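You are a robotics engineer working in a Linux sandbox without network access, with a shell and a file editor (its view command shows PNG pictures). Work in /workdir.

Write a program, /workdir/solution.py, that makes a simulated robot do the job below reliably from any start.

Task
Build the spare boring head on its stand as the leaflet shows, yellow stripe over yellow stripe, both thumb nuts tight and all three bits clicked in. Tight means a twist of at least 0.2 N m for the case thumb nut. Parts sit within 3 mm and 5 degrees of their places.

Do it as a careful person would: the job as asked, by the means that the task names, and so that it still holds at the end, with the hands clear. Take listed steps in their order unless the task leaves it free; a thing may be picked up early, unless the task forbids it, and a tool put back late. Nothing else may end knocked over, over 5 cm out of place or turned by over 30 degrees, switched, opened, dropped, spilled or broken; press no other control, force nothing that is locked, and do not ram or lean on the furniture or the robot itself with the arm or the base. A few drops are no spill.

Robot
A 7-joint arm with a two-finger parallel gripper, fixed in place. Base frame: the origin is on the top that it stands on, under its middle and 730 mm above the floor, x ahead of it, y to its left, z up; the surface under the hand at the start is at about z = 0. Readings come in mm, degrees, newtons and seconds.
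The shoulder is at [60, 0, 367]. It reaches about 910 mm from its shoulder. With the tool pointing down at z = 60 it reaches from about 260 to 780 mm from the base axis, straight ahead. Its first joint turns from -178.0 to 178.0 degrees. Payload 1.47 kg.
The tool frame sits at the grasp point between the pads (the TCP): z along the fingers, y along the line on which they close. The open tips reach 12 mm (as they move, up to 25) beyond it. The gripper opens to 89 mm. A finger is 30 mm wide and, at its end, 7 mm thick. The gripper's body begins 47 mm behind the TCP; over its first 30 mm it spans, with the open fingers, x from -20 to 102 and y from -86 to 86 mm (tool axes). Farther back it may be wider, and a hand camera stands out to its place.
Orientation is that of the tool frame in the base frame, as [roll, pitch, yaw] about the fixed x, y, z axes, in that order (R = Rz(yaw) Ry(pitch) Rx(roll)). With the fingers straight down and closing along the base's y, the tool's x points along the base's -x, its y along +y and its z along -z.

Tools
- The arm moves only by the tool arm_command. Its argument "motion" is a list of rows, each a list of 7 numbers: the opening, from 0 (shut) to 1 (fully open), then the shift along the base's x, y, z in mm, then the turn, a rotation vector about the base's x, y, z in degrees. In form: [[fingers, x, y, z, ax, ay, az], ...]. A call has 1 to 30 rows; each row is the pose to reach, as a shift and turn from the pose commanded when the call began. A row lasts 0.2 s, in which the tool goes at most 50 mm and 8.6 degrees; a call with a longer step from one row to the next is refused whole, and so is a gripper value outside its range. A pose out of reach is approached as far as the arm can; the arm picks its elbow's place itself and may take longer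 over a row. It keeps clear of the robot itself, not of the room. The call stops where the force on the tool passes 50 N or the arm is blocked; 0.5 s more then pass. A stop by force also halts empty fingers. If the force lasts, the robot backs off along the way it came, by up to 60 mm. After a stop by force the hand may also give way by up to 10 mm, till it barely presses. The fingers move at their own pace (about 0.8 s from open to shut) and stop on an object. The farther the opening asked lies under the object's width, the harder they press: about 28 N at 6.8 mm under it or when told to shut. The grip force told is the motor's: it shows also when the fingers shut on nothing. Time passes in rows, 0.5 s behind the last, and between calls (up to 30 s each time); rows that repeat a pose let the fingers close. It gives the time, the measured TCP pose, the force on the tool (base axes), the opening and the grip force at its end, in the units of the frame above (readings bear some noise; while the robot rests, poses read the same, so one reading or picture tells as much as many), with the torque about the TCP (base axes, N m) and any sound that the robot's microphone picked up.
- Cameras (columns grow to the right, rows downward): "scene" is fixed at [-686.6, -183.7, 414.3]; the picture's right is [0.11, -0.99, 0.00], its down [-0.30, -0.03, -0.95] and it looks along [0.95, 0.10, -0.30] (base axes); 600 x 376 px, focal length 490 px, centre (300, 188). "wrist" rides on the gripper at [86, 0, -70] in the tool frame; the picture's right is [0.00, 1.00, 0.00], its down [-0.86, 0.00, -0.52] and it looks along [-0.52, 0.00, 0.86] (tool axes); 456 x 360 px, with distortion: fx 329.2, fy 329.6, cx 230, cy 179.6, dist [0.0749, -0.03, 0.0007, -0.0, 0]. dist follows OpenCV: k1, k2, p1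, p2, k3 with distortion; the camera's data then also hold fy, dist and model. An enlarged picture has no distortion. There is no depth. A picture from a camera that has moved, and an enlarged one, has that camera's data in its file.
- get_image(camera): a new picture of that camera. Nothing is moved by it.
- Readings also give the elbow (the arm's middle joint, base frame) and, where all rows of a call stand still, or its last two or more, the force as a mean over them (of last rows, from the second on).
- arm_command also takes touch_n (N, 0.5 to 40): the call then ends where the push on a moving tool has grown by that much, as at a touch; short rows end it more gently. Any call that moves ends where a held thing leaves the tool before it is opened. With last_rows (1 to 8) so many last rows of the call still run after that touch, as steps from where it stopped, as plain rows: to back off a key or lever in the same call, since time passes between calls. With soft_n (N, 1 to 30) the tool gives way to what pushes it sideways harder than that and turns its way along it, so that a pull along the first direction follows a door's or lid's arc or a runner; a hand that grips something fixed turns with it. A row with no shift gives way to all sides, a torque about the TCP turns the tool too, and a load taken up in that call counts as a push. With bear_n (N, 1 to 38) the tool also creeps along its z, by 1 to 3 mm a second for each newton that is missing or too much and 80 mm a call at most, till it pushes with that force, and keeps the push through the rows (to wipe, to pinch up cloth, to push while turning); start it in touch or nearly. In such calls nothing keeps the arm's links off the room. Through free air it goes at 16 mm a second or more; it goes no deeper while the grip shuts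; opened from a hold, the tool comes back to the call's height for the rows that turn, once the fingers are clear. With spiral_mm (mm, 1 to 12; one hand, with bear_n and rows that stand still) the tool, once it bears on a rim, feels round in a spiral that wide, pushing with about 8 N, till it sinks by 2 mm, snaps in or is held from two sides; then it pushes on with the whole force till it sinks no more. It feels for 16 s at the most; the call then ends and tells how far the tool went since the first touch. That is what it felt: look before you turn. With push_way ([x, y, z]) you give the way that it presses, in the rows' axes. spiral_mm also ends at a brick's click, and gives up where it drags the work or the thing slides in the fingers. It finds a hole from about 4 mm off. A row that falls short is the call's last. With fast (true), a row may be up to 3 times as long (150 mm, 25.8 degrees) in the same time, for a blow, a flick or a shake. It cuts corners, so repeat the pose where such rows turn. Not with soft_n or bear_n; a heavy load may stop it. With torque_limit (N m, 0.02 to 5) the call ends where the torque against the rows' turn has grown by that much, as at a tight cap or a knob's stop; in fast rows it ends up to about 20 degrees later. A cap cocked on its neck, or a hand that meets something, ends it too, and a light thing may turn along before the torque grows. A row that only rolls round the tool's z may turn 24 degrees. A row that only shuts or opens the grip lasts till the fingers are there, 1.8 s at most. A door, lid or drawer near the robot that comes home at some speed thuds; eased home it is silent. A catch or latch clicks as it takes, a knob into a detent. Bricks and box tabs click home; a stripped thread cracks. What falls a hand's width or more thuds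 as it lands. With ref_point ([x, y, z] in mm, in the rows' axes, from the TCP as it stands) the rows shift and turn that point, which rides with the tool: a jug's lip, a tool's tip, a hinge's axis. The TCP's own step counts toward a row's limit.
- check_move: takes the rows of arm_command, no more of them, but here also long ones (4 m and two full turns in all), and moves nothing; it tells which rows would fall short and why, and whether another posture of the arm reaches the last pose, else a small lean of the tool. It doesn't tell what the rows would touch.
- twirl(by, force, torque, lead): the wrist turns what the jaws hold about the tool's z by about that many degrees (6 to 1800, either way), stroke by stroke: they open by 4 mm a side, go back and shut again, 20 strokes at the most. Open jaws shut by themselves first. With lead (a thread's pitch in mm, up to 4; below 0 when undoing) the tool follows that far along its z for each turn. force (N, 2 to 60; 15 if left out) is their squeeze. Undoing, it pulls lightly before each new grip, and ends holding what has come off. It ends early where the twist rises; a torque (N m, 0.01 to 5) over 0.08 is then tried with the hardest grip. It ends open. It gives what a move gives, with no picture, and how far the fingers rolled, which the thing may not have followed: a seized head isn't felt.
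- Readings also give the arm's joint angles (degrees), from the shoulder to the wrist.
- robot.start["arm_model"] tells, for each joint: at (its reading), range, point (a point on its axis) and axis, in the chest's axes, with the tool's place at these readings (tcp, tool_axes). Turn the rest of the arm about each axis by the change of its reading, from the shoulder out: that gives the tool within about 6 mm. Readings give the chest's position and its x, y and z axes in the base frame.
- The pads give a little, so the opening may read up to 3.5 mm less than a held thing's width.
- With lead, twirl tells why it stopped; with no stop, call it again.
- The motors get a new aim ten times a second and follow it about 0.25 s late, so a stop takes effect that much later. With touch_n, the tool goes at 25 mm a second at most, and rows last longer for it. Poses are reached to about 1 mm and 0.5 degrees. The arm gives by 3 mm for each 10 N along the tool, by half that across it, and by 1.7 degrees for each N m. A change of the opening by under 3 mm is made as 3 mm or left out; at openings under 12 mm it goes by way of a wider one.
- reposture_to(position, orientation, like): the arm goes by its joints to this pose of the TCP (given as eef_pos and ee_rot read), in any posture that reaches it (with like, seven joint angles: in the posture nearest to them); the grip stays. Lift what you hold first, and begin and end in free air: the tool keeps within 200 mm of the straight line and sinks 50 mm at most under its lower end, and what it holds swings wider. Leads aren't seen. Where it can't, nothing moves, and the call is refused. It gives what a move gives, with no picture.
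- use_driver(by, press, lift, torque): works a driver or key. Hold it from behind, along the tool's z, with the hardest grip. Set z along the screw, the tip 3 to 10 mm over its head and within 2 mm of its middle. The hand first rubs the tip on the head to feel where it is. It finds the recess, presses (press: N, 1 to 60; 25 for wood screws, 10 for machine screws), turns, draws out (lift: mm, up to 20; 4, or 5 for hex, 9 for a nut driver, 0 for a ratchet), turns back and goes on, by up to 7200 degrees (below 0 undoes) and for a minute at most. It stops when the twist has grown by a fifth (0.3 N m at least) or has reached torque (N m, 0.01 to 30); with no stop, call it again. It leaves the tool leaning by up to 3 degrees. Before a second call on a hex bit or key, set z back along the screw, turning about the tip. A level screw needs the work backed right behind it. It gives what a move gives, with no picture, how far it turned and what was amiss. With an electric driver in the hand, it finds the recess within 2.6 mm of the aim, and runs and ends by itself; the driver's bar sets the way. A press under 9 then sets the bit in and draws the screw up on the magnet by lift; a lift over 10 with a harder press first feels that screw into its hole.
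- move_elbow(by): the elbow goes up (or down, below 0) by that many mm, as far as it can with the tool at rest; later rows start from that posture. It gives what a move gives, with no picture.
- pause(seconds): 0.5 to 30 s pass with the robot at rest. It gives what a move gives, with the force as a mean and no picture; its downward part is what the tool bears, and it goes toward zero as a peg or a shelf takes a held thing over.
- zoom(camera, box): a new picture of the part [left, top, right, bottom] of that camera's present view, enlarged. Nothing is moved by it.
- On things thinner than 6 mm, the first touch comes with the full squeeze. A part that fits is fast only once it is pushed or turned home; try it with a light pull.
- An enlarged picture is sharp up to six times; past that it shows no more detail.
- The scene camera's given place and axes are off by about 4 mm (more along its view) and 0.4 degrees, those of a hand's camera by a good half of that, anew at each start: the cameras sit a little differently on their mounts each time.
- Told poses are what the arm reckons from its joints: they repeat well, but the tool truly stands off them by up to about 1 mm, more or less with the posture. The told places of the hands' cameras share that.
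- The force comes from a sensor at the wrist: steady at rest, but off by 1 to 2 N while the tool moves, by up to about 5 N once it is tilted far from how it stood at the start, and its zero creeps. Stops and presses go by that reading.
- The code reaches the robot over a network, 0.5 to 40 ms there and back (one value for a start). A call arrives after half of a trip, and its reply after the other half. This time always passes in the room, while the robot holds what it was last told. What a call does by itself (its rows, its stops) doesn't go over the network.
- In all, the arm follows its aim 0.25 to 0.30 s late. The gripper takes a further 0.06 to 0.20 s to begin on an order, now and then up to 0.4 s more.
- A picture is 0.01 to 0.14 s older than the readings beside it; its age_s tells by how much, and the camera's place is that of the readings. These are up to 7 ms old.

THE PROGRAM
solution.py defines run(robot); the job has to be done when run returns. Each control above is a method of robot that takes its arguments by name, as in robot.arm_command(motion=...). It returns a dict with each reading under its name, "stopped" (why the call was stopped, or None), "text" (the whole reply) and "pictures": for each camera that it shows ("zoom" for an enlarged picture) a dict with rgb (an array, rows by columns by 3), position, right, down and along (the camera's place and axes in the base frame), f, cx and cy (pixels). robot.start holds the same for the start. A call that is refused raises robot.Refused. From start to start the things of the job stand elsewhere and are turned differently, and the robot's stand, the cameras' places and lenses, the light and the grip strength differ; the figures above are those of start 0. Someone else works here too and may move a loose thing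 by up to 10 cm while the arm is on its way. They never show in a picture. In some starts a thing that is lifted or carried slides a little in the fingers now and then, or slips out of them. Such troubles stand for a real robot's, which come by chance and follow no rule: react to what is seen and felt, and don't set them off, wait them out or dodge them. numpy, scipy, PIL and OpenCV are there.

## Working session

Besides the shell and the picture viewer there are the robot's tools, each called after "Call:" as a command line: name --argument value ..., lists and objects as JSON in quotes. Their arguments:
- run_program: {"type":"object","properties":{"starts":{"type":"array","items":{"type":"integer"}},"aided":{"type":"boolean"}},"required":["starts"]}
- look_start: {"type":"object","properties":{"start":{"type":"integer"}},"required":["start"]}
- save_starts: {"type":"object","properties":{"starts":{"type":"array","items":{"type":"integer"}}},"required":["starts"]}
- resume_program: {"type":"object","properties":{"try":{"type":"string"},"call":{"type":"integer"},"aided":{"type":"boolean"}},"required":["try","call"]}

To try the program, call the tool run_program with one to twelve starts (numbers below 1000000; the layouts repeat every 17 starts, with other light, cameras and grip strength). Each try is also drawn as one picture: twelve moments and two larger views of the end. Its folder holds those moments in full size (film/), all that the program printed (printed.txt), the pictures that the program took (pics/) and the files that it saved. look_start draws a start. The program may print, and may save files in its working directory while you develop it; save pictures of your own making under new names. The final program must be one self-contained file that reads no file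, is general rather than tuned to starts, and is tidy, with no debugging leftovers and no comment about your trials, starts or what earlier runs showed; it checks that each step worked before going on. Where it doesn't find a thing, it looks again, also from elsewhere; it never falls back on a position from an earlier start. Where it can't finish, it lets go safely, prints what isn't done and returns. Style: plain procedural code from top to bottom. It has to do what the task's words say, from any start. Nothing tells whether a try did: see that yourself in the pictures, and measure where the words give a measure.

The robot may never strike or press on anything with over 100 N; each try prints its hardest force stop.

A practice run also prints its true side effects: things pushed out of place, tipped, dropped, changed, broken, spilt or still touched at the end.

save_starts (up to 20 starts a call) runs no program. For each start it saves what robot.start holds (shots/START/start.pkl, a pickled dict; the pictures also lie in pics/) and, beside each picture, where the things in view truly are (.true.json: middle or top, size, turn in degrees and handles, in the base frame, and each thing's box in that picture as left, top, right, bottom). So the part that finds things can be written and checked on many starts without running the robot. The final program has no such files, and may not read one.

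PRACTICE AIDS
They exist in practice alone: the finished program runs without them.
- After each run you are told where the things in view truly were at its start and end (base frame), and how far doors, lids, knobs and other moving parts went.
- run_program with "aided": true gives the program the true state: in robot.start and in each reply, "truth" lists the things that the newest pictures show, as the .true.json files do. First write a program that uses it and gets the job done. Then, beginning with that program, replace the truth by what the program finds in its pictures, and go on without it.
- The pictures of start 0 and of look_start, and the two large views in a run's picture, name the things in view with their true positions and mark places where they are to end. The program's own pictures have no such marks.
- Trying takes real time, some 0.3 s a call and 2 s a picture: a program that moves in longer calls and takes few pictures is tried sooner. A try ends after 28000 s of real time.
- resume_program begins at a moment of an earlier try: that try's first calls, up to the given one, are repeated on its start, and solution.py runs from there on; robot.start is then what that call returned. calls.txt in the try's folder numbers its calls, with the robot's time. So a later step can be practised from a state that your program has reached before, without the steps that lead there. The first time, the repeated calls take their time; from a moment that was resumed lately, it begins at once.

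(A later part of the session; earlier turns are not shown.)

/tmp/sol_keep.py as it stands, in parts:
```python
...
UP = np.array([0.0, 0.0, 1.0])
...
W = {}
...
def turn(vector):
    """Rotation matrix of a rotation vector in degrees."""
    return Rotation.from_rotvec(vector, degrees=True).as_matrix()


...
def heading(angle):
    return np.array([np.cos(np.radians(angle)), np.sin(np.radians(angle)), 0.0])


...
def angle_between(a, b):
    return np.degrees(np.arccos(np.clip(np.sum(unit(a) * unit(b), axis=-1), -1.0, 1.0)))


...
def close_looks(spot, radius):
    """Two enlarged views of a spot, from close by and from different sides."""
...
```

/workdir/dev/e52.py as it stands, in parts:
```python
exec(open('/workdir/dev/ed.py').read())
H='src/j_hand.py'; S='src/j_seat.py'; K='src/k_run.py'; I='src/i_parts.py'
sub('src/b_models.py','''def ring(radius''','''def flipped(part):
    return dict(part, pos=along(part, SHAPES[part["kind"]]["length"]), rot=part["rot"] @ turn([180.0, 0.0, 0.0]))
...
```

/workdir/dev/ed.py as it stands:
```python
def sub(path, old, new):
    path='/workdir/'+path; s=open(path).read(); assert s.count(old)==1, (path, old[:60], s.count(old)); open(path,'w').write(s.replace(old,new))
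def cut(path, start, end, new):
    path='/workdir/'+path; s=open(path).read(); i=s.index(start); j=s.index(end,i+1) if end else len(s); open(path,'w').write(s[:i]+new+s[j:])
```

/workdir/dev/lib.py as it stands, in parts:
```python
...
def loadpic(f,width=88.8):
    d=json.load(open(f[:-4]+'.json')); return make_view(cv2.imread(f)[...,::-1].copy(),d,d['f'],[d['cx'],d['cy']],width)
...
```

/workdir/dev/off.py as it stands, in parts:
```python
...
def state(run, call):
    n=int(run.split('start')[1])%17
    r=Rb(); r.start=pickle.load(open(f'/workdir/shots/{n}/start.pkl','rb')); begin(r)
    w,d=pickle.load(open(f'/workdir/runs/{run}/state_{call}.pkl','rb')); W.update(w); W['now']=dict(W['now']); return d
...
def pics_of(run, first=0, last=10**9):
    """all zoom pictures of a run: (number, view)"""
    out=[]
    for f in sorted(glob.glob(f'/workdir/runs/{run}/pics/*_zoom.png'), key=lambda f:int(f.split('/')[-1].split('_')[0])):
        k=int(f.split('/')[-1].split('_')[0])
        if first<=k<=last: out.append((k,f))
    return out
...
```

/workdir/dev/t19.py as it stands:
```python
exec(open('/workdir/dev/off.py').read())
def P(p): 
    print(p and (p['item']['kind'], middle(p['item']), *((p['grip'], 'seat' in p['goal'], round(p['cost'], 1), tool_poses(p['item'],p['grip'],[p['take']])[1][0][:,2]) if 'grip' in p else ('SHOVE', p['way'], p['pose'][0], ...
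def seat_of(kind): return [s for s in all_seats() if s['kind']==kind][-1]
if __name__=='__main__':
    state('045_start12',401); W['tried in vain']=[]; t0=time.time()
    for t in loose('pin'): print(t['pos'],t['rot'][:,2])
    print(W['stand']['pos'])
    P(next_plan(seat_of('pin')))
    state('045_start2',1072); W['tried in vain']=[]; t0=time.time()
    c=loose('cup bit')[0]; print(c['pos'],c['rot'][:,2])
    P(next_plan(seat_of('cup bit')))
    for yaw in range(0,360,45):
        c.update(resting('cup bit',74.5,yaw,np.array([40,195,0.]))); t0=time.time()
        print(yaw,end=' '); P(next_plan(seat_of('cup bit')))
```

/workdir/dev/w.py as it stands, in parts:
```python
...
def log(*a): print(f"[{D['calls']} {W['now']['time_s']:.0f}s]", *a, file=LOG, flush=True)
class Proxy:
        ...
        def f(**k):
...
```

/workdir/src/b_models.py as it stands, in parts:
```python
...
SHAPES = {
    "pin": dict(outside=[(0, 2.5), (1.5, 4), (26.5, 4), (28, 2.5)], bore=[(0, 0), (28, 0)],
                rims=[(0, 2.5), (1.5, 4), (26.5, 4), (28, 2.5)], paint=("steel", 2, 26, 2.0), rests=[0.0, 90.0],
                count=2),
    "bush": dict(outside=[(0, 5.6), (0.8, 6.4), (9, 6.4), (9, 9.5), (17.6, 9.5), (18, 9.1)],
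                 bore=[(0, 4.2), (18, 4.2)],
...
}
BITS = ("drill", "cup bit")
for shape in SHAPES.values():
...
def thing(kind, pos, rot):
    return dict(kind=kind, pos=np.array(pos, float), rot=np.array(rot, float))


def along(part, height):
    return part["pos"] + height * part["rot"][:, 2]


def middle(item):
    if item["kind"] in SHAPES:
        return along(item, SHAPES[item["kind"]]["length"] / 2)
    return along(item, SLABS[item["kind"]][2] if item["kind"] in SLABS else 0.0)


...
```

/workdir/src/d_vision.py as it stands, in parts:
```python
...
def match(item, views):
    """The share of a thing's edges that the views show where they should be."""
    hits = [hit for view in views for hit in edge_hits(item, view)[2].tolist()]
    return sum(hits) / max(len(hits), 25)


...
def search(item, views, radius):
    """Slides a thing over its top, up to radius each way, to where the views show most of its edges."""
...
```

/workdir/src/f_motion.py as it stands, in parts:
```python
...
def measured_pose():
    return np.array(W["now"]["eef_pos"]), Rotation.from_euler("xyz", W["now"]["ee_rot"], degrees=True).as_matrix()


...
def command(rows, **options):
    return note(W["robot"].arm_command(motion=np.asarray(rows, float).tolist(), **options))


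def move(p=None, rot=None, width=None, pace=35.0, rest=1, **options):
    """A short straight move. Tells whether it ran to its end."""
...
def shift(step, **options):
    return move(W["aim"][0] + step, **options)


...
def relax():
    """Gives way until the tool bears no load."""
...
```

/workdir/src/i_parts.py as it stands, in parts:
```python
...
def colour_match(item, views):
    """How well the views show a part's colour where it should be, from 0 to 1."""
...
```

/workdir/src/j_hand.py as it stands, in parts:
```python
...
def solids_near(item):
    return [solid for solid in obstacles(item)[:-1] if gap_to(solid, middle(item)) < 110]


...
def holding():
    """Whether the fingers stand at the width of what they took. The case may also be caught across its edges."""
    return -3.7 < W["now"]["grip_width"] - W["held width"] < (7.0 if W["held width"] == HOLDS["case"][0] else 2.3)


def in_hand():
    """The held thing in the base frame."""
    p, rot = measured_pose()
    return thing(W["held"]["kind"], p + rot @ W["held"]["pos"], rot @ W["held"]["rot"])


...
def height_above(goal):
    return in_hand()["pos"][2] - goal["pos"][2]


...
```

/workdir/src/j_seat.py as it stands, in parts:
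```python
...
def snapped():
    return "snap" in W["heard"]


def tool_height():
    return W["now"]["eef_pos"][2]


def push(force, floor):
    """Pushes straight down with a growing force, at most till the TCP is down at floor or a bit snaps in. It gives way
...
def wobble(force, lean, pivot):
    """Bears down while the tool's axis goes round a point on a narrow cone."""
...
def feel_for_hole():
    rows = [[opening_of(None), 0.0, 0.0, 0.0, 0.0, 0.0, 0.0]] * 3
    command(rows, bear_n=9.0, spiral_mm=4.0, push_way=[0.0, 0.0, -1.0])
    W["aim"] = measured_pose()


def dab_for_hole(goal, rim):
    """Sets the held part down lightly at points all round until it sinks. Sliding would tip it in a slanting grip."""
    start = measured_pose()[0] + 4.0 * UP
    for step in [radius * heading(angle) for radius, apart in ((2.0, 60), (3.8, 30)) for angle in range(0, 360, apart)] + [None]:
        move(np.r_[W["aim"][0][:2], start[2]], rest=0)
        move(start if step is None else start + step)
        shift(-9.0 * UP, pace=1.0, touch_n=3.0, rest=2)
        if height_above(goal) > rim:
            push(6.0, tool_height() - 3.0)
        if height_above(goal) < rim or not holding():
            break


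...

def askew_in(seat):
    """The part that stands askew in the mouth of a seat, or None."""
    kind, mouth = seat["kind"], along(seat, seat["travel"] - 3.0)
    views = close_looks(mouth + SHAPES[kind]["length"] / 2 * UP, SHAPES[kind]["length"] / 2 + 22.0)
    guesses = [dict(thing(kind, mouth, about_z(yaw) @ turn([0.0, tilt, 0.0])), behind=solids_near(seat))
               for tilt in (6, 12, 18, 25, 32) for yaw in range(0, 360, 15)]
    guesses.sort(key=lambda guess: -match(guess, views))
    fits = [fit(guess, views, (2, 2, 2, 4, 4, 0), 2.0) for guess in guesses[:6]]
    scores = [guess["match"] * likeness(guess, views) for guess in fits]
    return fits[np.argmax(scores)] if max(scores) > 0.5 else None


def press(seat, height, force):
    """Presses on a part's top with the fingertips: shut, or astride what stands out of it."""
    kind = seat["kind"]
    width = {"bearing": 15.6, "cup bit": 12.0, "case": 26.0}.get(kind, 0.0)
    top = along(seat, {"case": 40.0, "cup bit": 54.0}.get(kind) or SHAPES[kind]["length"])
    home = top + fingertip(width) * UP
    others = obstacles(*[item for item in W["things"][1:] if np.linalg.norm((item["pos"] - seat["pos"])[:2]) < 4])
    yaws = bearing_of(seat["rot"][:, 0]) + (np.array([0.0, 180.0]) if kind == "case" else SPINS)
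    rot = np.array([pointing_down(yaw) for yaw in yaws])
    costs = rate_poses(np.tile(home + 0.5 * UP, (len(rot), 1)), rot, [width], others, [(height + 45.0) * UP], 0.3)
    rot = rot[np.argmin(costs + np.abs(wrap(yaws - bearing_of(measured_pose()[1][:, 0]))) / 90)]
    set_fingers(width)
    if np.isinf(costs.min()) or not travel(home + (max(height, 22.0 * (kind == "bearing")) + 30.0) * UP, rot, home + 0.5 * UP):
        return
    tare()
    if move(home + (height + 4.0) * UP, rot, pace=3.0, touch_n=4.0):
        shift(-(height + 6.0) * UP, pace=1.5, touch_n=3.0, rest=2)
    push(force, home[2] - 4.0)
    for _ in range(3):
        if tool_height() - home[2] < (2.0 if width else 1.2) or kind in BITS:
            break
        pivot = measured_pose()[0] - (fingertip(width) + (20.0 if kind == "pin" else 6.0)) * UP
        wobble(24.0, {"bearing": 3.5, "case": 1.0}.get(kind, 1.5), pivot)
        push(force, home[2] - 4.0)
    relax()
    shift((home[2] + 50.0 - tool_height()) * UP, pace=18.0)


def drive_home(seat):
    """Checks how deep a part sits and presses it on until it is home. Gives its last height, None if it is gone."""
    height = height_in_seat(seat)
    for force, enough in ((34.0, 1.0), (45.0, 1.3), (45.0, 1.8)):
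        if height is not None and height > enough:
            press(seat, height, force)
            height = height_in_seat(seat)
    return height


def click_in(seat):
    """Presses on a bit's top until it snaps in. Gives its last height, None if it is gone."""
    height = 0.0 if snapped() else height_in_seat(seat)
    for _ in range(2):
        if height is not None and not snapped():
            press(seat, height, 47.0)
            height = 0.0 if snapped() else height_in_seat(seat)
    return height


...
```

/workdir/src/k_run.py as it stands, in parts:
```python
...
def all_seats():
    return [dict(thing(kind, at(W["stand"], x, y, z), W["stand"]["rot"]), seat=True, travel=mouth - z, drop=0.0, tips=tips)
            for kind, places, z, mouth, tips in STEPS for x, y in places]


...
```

View /workdir/pics/m.png

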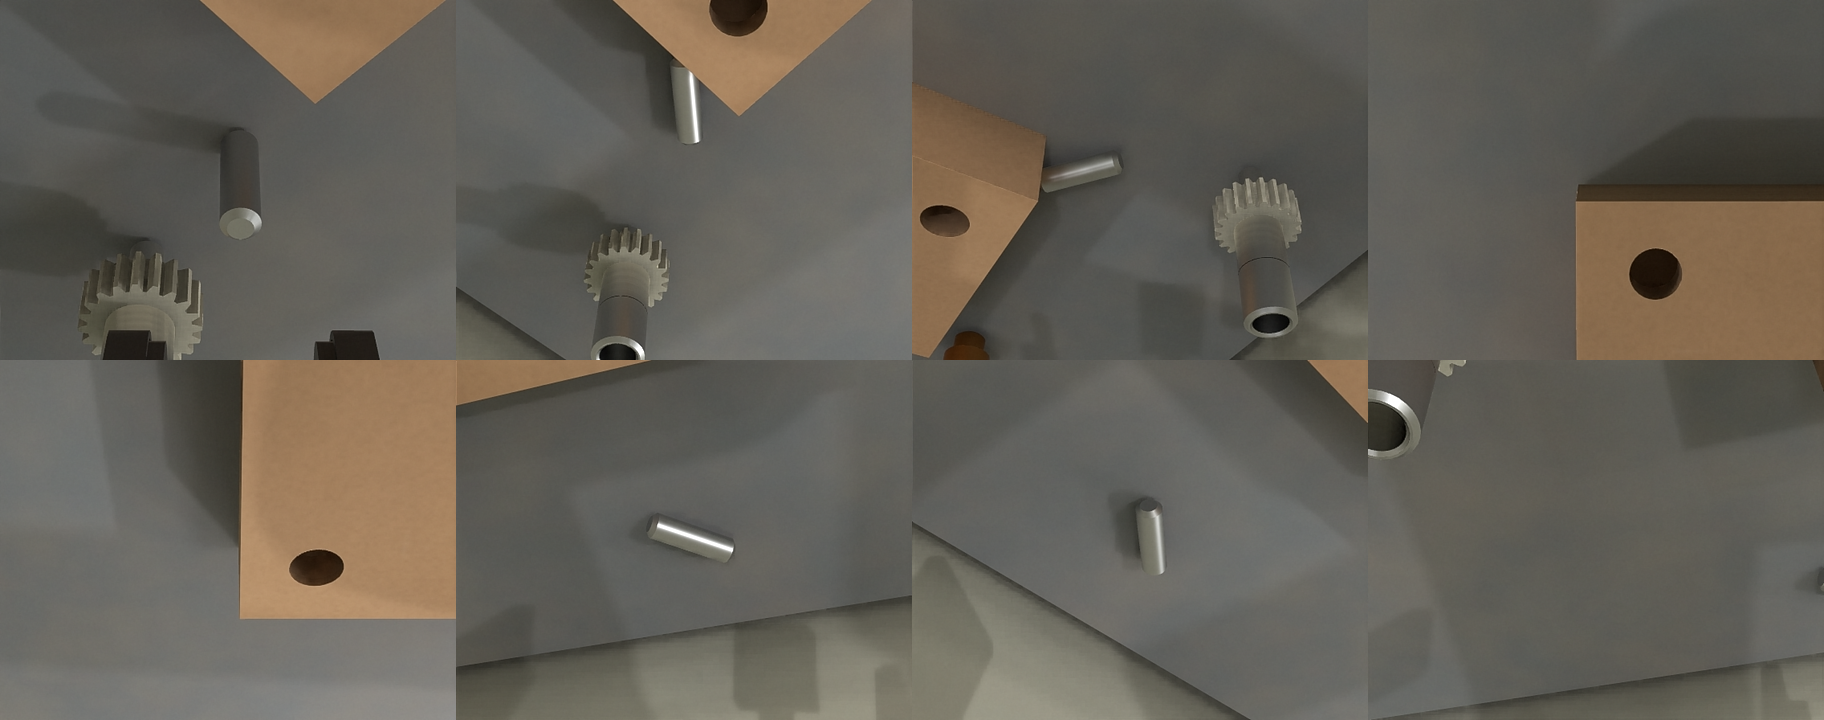

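```bash
cd /workdir; cat > dev/e53.py <<'EOF'
exec(open('/workdir/dev/ed.py').read())
S='src/j_seat.py'
sub(S,'command(rows, bear_n=9.0, spiral_mm=4.0','command(rows, bear_n=15.0, spiral_mm=4.0')
cut(S,'def dab_for_hole(goal, rim):','def askew_in(seat):','''def dab(spot):
    """Sets the held part down lightly below a place of the TCP. Gives the tool's height then."""
    move(np.r_[W["aim"][0][:2], spot[2]], rest=0)
    move(spot)
    shift(-9.0 * UP, pace=1.0, touch_n=3.0, rest=2)
    push(6.0, tool_height() - 3.0)
    return tool_height()


def dab_for_hole(goal, rim):
    """Sets the held part down at points all round until it sinks; sliding would tip it in a slanting grip. A tight
    part only sinks by its chamfer, so it is then pushed where it went deepest."""
    start = measured_pose()[0] + 4.0 * UP
    spots, heights = [start], [tool_height()]
    for radius, apart in ((2.0, 60), (3.8, 30)):
        for angle in range(0, 360, apart):
            heights.append(dab(start + radius * heading(angle)))
            spots.append(np.r_[measured_pose()[0][:2], start[2]])
            if height_above(goal) < rim or not holding():
                return
        if min(heights) < max(heights) - 0.8:
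            break
    dab(spots[np.argmin(heights)])
    if min(heights) < max(heights) - 0.8:
        push(16.0, tool_height() - 4.0)


def work_down(goal):
    """Lowers the held part into or onto its seat as far as the grip can push it. Tells whether it got past the rim."""
    slanting = angle_between(W["aim"][1][:, 2], -UP) > 8.0 and goal["kind"] != "case"
    kind, rim, idle = goal["kind"], goal["travel"] - (3.3 if slanting else 2.0), 0
    while idle < 3 and holding() and height_above(goal) > 0.8 and not snapped():
        start = height_above(goal)
        shift(-min(start + 1.5, 56.0) * UP, pace=2.0, touch_n=4.0, rest=2)
        caught = height_above(goal)
        if caught < 0.8 or not holding():
            break
        push(16.0 if caught < rim else 7.0 if slanting else 11.0, tool_height() - min(caught, 3.0))
        if height_above(goal) > rim and slanting:
            dab_for_hole(goal, rim)
            idle += 1
        elif height_above(goal) > rim:
            feel_for_hole()
        elif caught < rim and kind in PUSH_FITS:
            idle += 3 * (caught - height_above(goal) < 2.0)
        elif height_above(goal) > max(0.8, caught - 2.5) and not snapped() and kind not in PUSH_FITS:
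            wobble(14.0, 0.4 if kind == "case" else 1.5, middle(in_hand()))
            idle += 3 if kind == "bearing" else 1
        relax()
        idle += start - height_above(goal) < 1.0
    return holding() and height_above(goal) < rim


def poses_in(seat, tilts):
    """The ways in which a part could stand in a seat: at each height, upright or tilted about the mouth."""
    mouth, behind = along(seat, seat["travel"]), solids_near(seat) if seat["kind"] in SHAPES else []
    tips = [np.eye(3)] + [turn(tilt * heading(yaw)) for tilt in tilts for yaw in range(0, 360, 45)]
    return [dict(thing(seat["kind"], mouth + (height - seat["travel"]) * tip[:, 2], tip @ seat["rot"]), behind=behind)
            for height in np.arange(-1.0, seat["travel"] + 3.0, 1.0 if tilts else 0.7) for tip in tips]


def height_in_seat(seat):
    """How far above its place a part stands in its seat; None if it isn't there. Where a look from the hand's present
    place leaves a doubt, it looks from two more, which also show a tilt."""
    kind, rise = seat["kind"], seat["travel"] / 3 + 1.0
    spot, radius = middle(seat) + rise * UP, (SHAPES[kind]["length"] if kind in SHAPES else 170.0) / 2 + rise + 12.0
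    for look, tilts, slack, enough in (
            (lambda: [close_view(spot, radius)], [], (0.02, 0.02, 2.0, 0, 0, 0), 0.55),
            (lambda: close_looks(spot, radius), [2.0, 5.0] * (kind in SHAPES), (0.3, 0.3, 2.0, 1, 1, 0), 0.46)):
        views = look()
        guesses = sorted(poses_in(seat, tilts), key=lambda guess: -match(guess, views))
        seen = max((fit(guess, views, slack, 1.0) for guess in guesses[:8 if tilts else 3]), key=lambda guess: guess["match"])
        colour = colour_match(seen, views) if kind in ("bush", "bearing", "nut", "drill") else 1.0
        if seen["match"] * colour > enough * (0.8 if kind in ("case", "cup bit") else 1.0):
            return seen["pos"][2] - seat["pos"][2]
    return None


''')
sub(S,'''    """Presses on a part's top with the fingertips: shut, or astride what stands out of it."""''','''    """Presses on a part's top with the fingertips: shut, or astride what stands out of it. Gives the height above its
    place at which they felt it in the end."""''')
sub(S,'''home + 0.5 * UP):
        return
''','''home + 0.5 * UP):
        return -np.inf
''')
sub(S,'''    relax()
    shift((home[2] + 50.0 - tool_height()) * UP, pace=18.0)
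''','''    felt_at = tool_height() - home[2]
    relax()
    shift((home[2] + 50.0 - tool_height()) * UP, pace=18.0)
    return felt_at
''')
cut(S,'def drive_home(seat):','def click_in(seat):','''def drive_home(seat):
    """Checks how deep a part sits and presses it on until it is home; a push fit is pressed in any case. Gives its last
    height, None if it is gone."""
    height = height_in_seat(seat)
    for force, enough in ((34.0, -np.inf if seat["kind"] in PUSH_FITS else 1.0), (45.0, 1.0), (45.0, 1.5)):
        if height is not None and height > enough:
            felt_at = press(seat, height, force)
            seen_at = felt_at if -2.8 < felt_at < 1.0 else height_in_seat(seat)
            height = None if seen_at is None else max(seen_at, felt_at)
    return height


''')
sub(S,'(2.0 if width else 1.2)','(2.0 if width else 1.0)')
sub('src/b_models.py','BITS = ("drill", "cup bit")','BITS, PUSH_FITS = ("drill", "cup bit"), ("pin", "bush")')
EOF
python3 dev/e53.py; cat > dev/t23.py <<'EOF'
exec(open('/workdir/dev/t19.py').read().split("if __name__")[0])
import re
for run in sorted(d[5:] for d in glob.glob('runs/04[3-9]*')+glob.glob('runs/05*')):
    try: L=open(f'runs/{run}/log.txt').read().split('\n')
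    except: continue
    Z=[int(l.split()[0]) for l in open(f'runs/{run}/calls.txt') if 'zoom' in l]; PZ=dict(zip(Z,[f for k,f in pics_of(run)]))
    ref=0; st=None; out=[]
    for i,l in enumerate(L):
        ref+='REFUSED' in l
        m=re.search(r'\[(\d+) .*STATE (\d+) (\D+) real',l)
        if m: st=(int(m.group(1)),int(m.group(2)))
        m=re.search(r'\[(\d+) .*  height (\S+) (\S+) SEAT (.*)',l)
        if m and ' rep ' in L[i-1]:
            c=int(m.group(1))-ref; zs=[z for z in Z if z<=c][-2:]
            try: state(run,st[0])
            except Exception as e: continue
            seat=all_seats()[st[1]]; W['things'].append(seat)
            V=[loadpic(PZ[z]) for z in zs]
            close_view=lambda *a:dict(V[0],open=0*V[0]['open']); close_looks=lambda *a:V
            F=[]; f0=fit
            def fit(*a,**k): r=f0(*a,**k); F.append(r); return r
            t0=time.time(); h=height_in_seat(seat); fit=f0; b=max(F,key=lambda f:f['match'])
            t=re.search(r'\[ *([-\d.]+) +([-\d.]+) +([-\d.]+) *\] tilt (\d+)',m.group(4))
            print(run[1:3]+run[9:],seat['kind'][:6],'old',m.group(2),m.group(3),'new',h and round(h,1),round(b['match'],2),round(angle_between(b['rot'][:,2],UP)),'true',t and (t.group(3)+' '+t.group(4)),round(time.time()-t0),end=' | ')
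EOF
python3 dev/t23.py
```

```text
436 pin old -0.3 0.81 new -0.4 0.85 2 true -0. 1 1 | 436 bearin old -1.3 0.77 new -1.2 0.91 0 true -1. 0 5 | 436 drill old 0.3 0.57 new 1.4 0.69 2 true 0. 0 4 | 438 pin old -0.5 0.65 new 0.3 0.88 2 true -0. 1 1 | 438 side s old -1.3 0.53 new -1.4 0.76 0 true -0.5 0 2 | 438 cup bi old None 0.33 new None 0.28 5 true -109. 78 6 | 438 cup bi old None 0.26 new None 0.29 5 true -109. 78 5 | 438 cup bi old None 0.3 new None 0.28 5 true -109. 78 6 | 439 side s old -1.3 0.68 new -1.7 0.73 0 true -0.5 0 3 | 439 side s old -0.7 0.57 new -1.2 0.81 0 true -0.5 0 3 | 439 cup bi old 0.2 0.49 new 0.1 0.52 1 true 0. 0 6 | 4512 pin old 0.3 0.48 new 0.8 0.76 2 true -0. 180 1 | 4513 pin old -0.2 0.63 new 0.4 0.82 0 true 0. 0 1 | 47215 side s old -1.9 0.51 new -1.7 0.83 0 true -0.5 0 2 | 47216 pin old 0.1 0.67 new -0.2 0.86 0 true 0. 0 1 | 47220 pin old None 0.33 new 4.0 0.94 5 true 4. 5 1 | 47220 pin old None 0.41 new 3.6 0.88 5 true 4. 5 1 | 47220 pin old -1.1 0.47 new 0.1 0.53 2 true 3. 6 1 | 47220 pin old -0.6 0.77 new -0.4 0.85 2 true -0. 2 1 | 49206 nut old 0.5 0.48 new None 0.45 5 true 0. 180 3 | 49220 pin old 7.8 0.7 new 6.8 0.91 2 true 7. 1 1 | 49220 pin old 4.4 0.9 new 4.2 0.91 3 true 4. 3 1 | 49220 pin old 2.1 0.82 new 1.6 0.79 3 true 3. 4 1 | 49220 pin old 1.2 0.86 new 1.1 0.9 2 true 0. 3 1 | 50205 pin old -0.6 0.72 new -0.2 0.83 2 true 0. 2 1 | 50205 side s old None 0.38 new -0.0 0.75 3 true 0.5 2 2 | 50205 side s old None 0.35 new None 0.39 5 true 0.5 9 2 | 50207 pin old 0.3 0.87 new 0.1 0.9 0 true -0. 0 1 | 50207 drive  old None 0.4 new 1.1 0.74 1 true 1. 1 3 | 50211 pin old 0.3 0.81 new -0.1 0.92 2 true -0. 0 1 | 50216 pin old None 0.35 new None 0.34 5 true None 1 | 50216 pin old None 0.33 new None 0.33 5 true None 1 | 50216 pin old None 0.32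 new None 0.32 5 true -54. 90 1 | 50216 pin old 1.0 0.74 new 0.8 0.7 5 true -0. 3 1 | 50216 drive  old None 0.18 new None 0.22 2 true -64. 98 3 | 50216 drive  old None 0.18 new None 0.24 3 true -64. 98 3 | 50218 pin old 0.0 0.88 new -0.1 0.92 0 true 0. 0 1 | 50218 side s old 1.0 0.46 new -0.1 0.81 1 true 0.5 0 3 | 
```

```bash
cd /workdir && wc -l src/*.py && python3 dev/build.py dev/w.py && python3 -c "import ast;ast.parse(open('solution.py').read())" && cat dev/build.py && cat dev/w.py && cat dev/lg.sh dev/lc.sh
```

```text
    64 src/a_head.py
   227 src/b_models.py
    62 src/c_arm.py
   260 src/d_vision.py
   162 src/e_room.py
   240 src/f_motion.py
   257 src/g_grasp.py
    83 src/h_survey.py
   214 src/i_parts.py
   250 src/j_hand.py
   249 src/j_seat.py
   185 src/k_run.py
  2253 total
import sys,glob
src=''.join(open(f).read() for f in sorted(glob.glob('/workdir/src/*.py')))
for extra in sys.argv[1:]:
    if extra.endswith('.py'): src+='\n'+open(extra).read()
    elif extra.endswith('.pkl'): src=src.replace('RESUME = None','RESUME = %r'%('/workdir/'+extra))
    else: src=src.replace('STOP = 99','STOP = '+extra)
open('/workdir/solution.py','w').write(src)
import pickle, time, copy
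RESUME = None
np.set_printoptions(suppress=True, precision=1, linewidth=200)
D = dict(calls=0, truth=[], t0=time.time(), stand=None, n=0, fits=[])
LOG = open('log.txt', 'a')
NAMES = {'bronze bush': 'bush', 'needle bearing': 'bearing', 'dowel pin': 'pin', 'gear case': 'case', 'case thumb nut': 'nut', 'dowel drill': 'drill', 'hinge cup bit': 'cup bit'}
def log(*a): print(f"[{D['calls']} {W['now']['time_s']:.0f}s]", *a, file=LOG, flush=True)
class Proxy:
    def __init__(s, r): s.r = r; s.start = r.start; s.Refused = r.Refused
    def __getattr__(s, n):
        def f(**k):
            D['calls'] += 1
            try: r = getattr(s.r, n)(**k)
            except s.Refused as e: log('   REFUSED', n, str(e)[:150]); raise
            if n == 'zoom' and r.get('truth'):
                D['truth'] = r['truth']
                for t in r['truth']:
                    if 'stand' in t['name']: D['stand'] = t
            if n != 'zoom':
                ex = [l[:170] for l in r['text'].split('\n') if not l.startswith(('chest', 'elbow', 'joint', 'time_s', 'eef', 'ee_rot', 'ft_force', 'moment', 'grip_', 'stops so', 'mean f', 'truth'))]
                ex = ['touch' if 'as much as was asked' in l else l for l in ex]
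                log('     .', n[:3], {a: b for a, b in k.items() if a in ('touch_n', 'bear_n', 'torque_limit', 'spiral_mm')} or '', r['eef_pos'], 'F', (np.array(r['ft_force']) - W['free force']), 'Mz', r['moment'][2], 'w', r['grip_width'],
                    *(['q', np.round(r['joint angles']).astype(int), 'dq', round(np.abs(np.array(k['like']) - r['joint angles']).max())] if n[:3] == 'rep' else []), *ex)
            return r
        return f
def true_near(item):
    T = [t for t in D['truth'] if NAMES.get(t['name'], t['name']) == item['kind']]
    c = middle(item) - (20 * item['rot'][:, 2] if item['kind'] == 'case' else 0)
    if not T: return ''
    t = min(T, key=lambda t: np.linalg.norm(t['centre'] - c))
    return f"true-est {np.array(t['centre']) - c} tilt {t.get('tilt')} vs {angle_between(item['rot'][:, 2], UP):.1f}" + (f" yaw {wrap(t['yaw'] + 180 - bearing_of(item['rot'][:, 0])):.2f}" if item['kind'] == 'case' else '')
def snap(name, items, view):
    im = view['rgb'].copy()
    for it, col in zip(items, ((0, 255, 0), (255, 0, 255))):
        for u in project(view, visible_edges(it, view, max(0.7, 3 * pixel_size(view, middle(it))))[0]):
            im[int(np.clip(round(u[1]), 0, im.shape[0] - 1)), int(np.clip(round(u[0]), 0, im.shape[1] - 1))] = col
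    cv2.imwrite(f"v{D['calls']:04d}_{name}.jpg", im[..., ::-1])
def wrapf(name, after=None, before=None):
    f = globals()[name]
    def g(*a, **k):
        if before: before(*a, **k)
        r = f(*a, **k)
        if after: after(r, *a, **k)
        return r
    globals()[name] = g
def save(tag):
    def clean(v): return {k: x for k, x in v.items()}
    pickle.dump(({k: v for k, v in W.items() if k not in ('robot', 'now')}, {k: v for k, v in D.items() if k not in ('view', 'fits', 'nom')}), open(f"state_{D['calls']}.pkl", 'wb')); log('STATE', tag, f"real {time.time() - D['t0']:.0f}")
def b_fill(seat): save(f"{D['n']} {seat['kind']}")
def a_fill(r, seat): D['n'] += bool(r); log('FILLED' if r else 'FAILED', seat['kind'])
wrapf('fill', a_fill, b_fill)
wrapf('next_plan', lambda p, s: log(' plan', p and (p['item']['kind'], middle(p['item']), round(angle_between(p['item']['rot'][:, 2], UP)), *((p['grip'], 'seat' in p['goal'], round(p['cost'], 1)) if 'grip' in p else ('SHOVE', p['way'], p['pose'][0], p['pose'][1][:, 2])))))
wrapf('look_again', lambda r, it: log('  look', r and (round(r['match'], 2), middle(r) - middle(it), true_near(r))))
wrapf('close_view', lambda v, *a: D.update(view=v))
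wrapf('fit', lambda r, *a, **k: D['fits'].append(r))
def b_hold(): D['nom'] = in_hand(); D['fits'] = []
def a_hold(r):
    part, seen = D['nom'], max(D['fits'], key=lambda f: f['match']); log('  hold', r, round(seen['match'], 2), len(D['fits']), 'fit-nom', seen['pos'] - part['pos'], round(angle_between(seen['rot'][:, 2], part['rot'][:, 2]), 1), 'NOM', true_near(part), 'NOW', true_near(in_hand())); snap('hold', [seen, part], D['view'])
    pickle.dump((part, {k: v for k, v in D['view'].items() if k != 'soft'}, W['mount error'], measured_pose(), D['truth']), open(f"hold_{D['calls']}.pkl", 'wb'))
wrapf('check_hold', a_hold, b_hold)
def a_height(r, seat):
    seen = max(D['fits'], key=lambda f: f['match']); log('  height', r and round(r, 1), round(seen['match'], 2), 'SEAT', true_near(seat)); snap('height', [seen], D['view'])
wrapf('height_in_seat', a_height, lambda seat: D.update(fits=[]))
for n in ('take', 'carry', 'work_down', 'press', 'click_in', 'screw_down', 'look_for', 'put_aside', 'inspect', 'calibrate', 'askew_in'):
    wrapf(n, lambda r, *a, n=n, **k: log('  ' + n, r))
wrapf('wobble', lambda r, *a: log('    wobbled to', round(in_hand()['pos'][2], 1) if W['held'] else W['now']['eef_pos']))
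wrapf('travel', lambda r, *a: r or log('  travel FAILED', a[0]))
wrapf('learn_bench', lambda r: log('BENCH', W['mount error'], 'stand', W['stand']['pos'], round(bearing_of(W['stand']['rot'][:, 0]), 2), round(W['stand']['match'], 2), D['stand'] and (D['stand']['centre'], D['stand']['yaw']), len(loose_parts()), [(t['kind'][:3], round(t['match'], 2)) for t in loose_parts() if t['match'] < .6]))
STOP = 99
_run = run
def run(robot):
    if RESUME is None and STOP == 99:
        W['now'] = robot.start; W['free force'] = np.zeros(3); _run(Proxy(robot)); log('END'); return
    begin(Proxy(robot))
    if RESUME:
        w, d = pickle.load(open(RESUME, 'rb')); W.update(w); D.update(d, t0=time.time())
    else:
        learn_room(); calibrate(); learn_bench()
    seats = all_seats()[D['n']:STOP]
    while seats and fill(seats[0]): seats.pop(0)
    save('end'); print('left', len(seats))
#!/bin/bash
grep -v '      \.' /workdir/runs/${1/_/_start}/log.txt | grep -v -E "take True|carry True|work_down True|look \(|STATE" | sed 's/np.float64//g; s/array//g; s/  */ /g; s/true-est//g' | cut -c1-${2:-150}
#!/bin/bash
awk -F'[][ ]' "\$2>=$2 && \$2<=$3" /workdir/runs/${1/_/_start}/log.txt | sed 's/      \. arm//; s/np.float64//g; s/array//g; s/  */ /g; s/; the commanded pose is now the measured one//' | cut -c1-${4:-170}
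```

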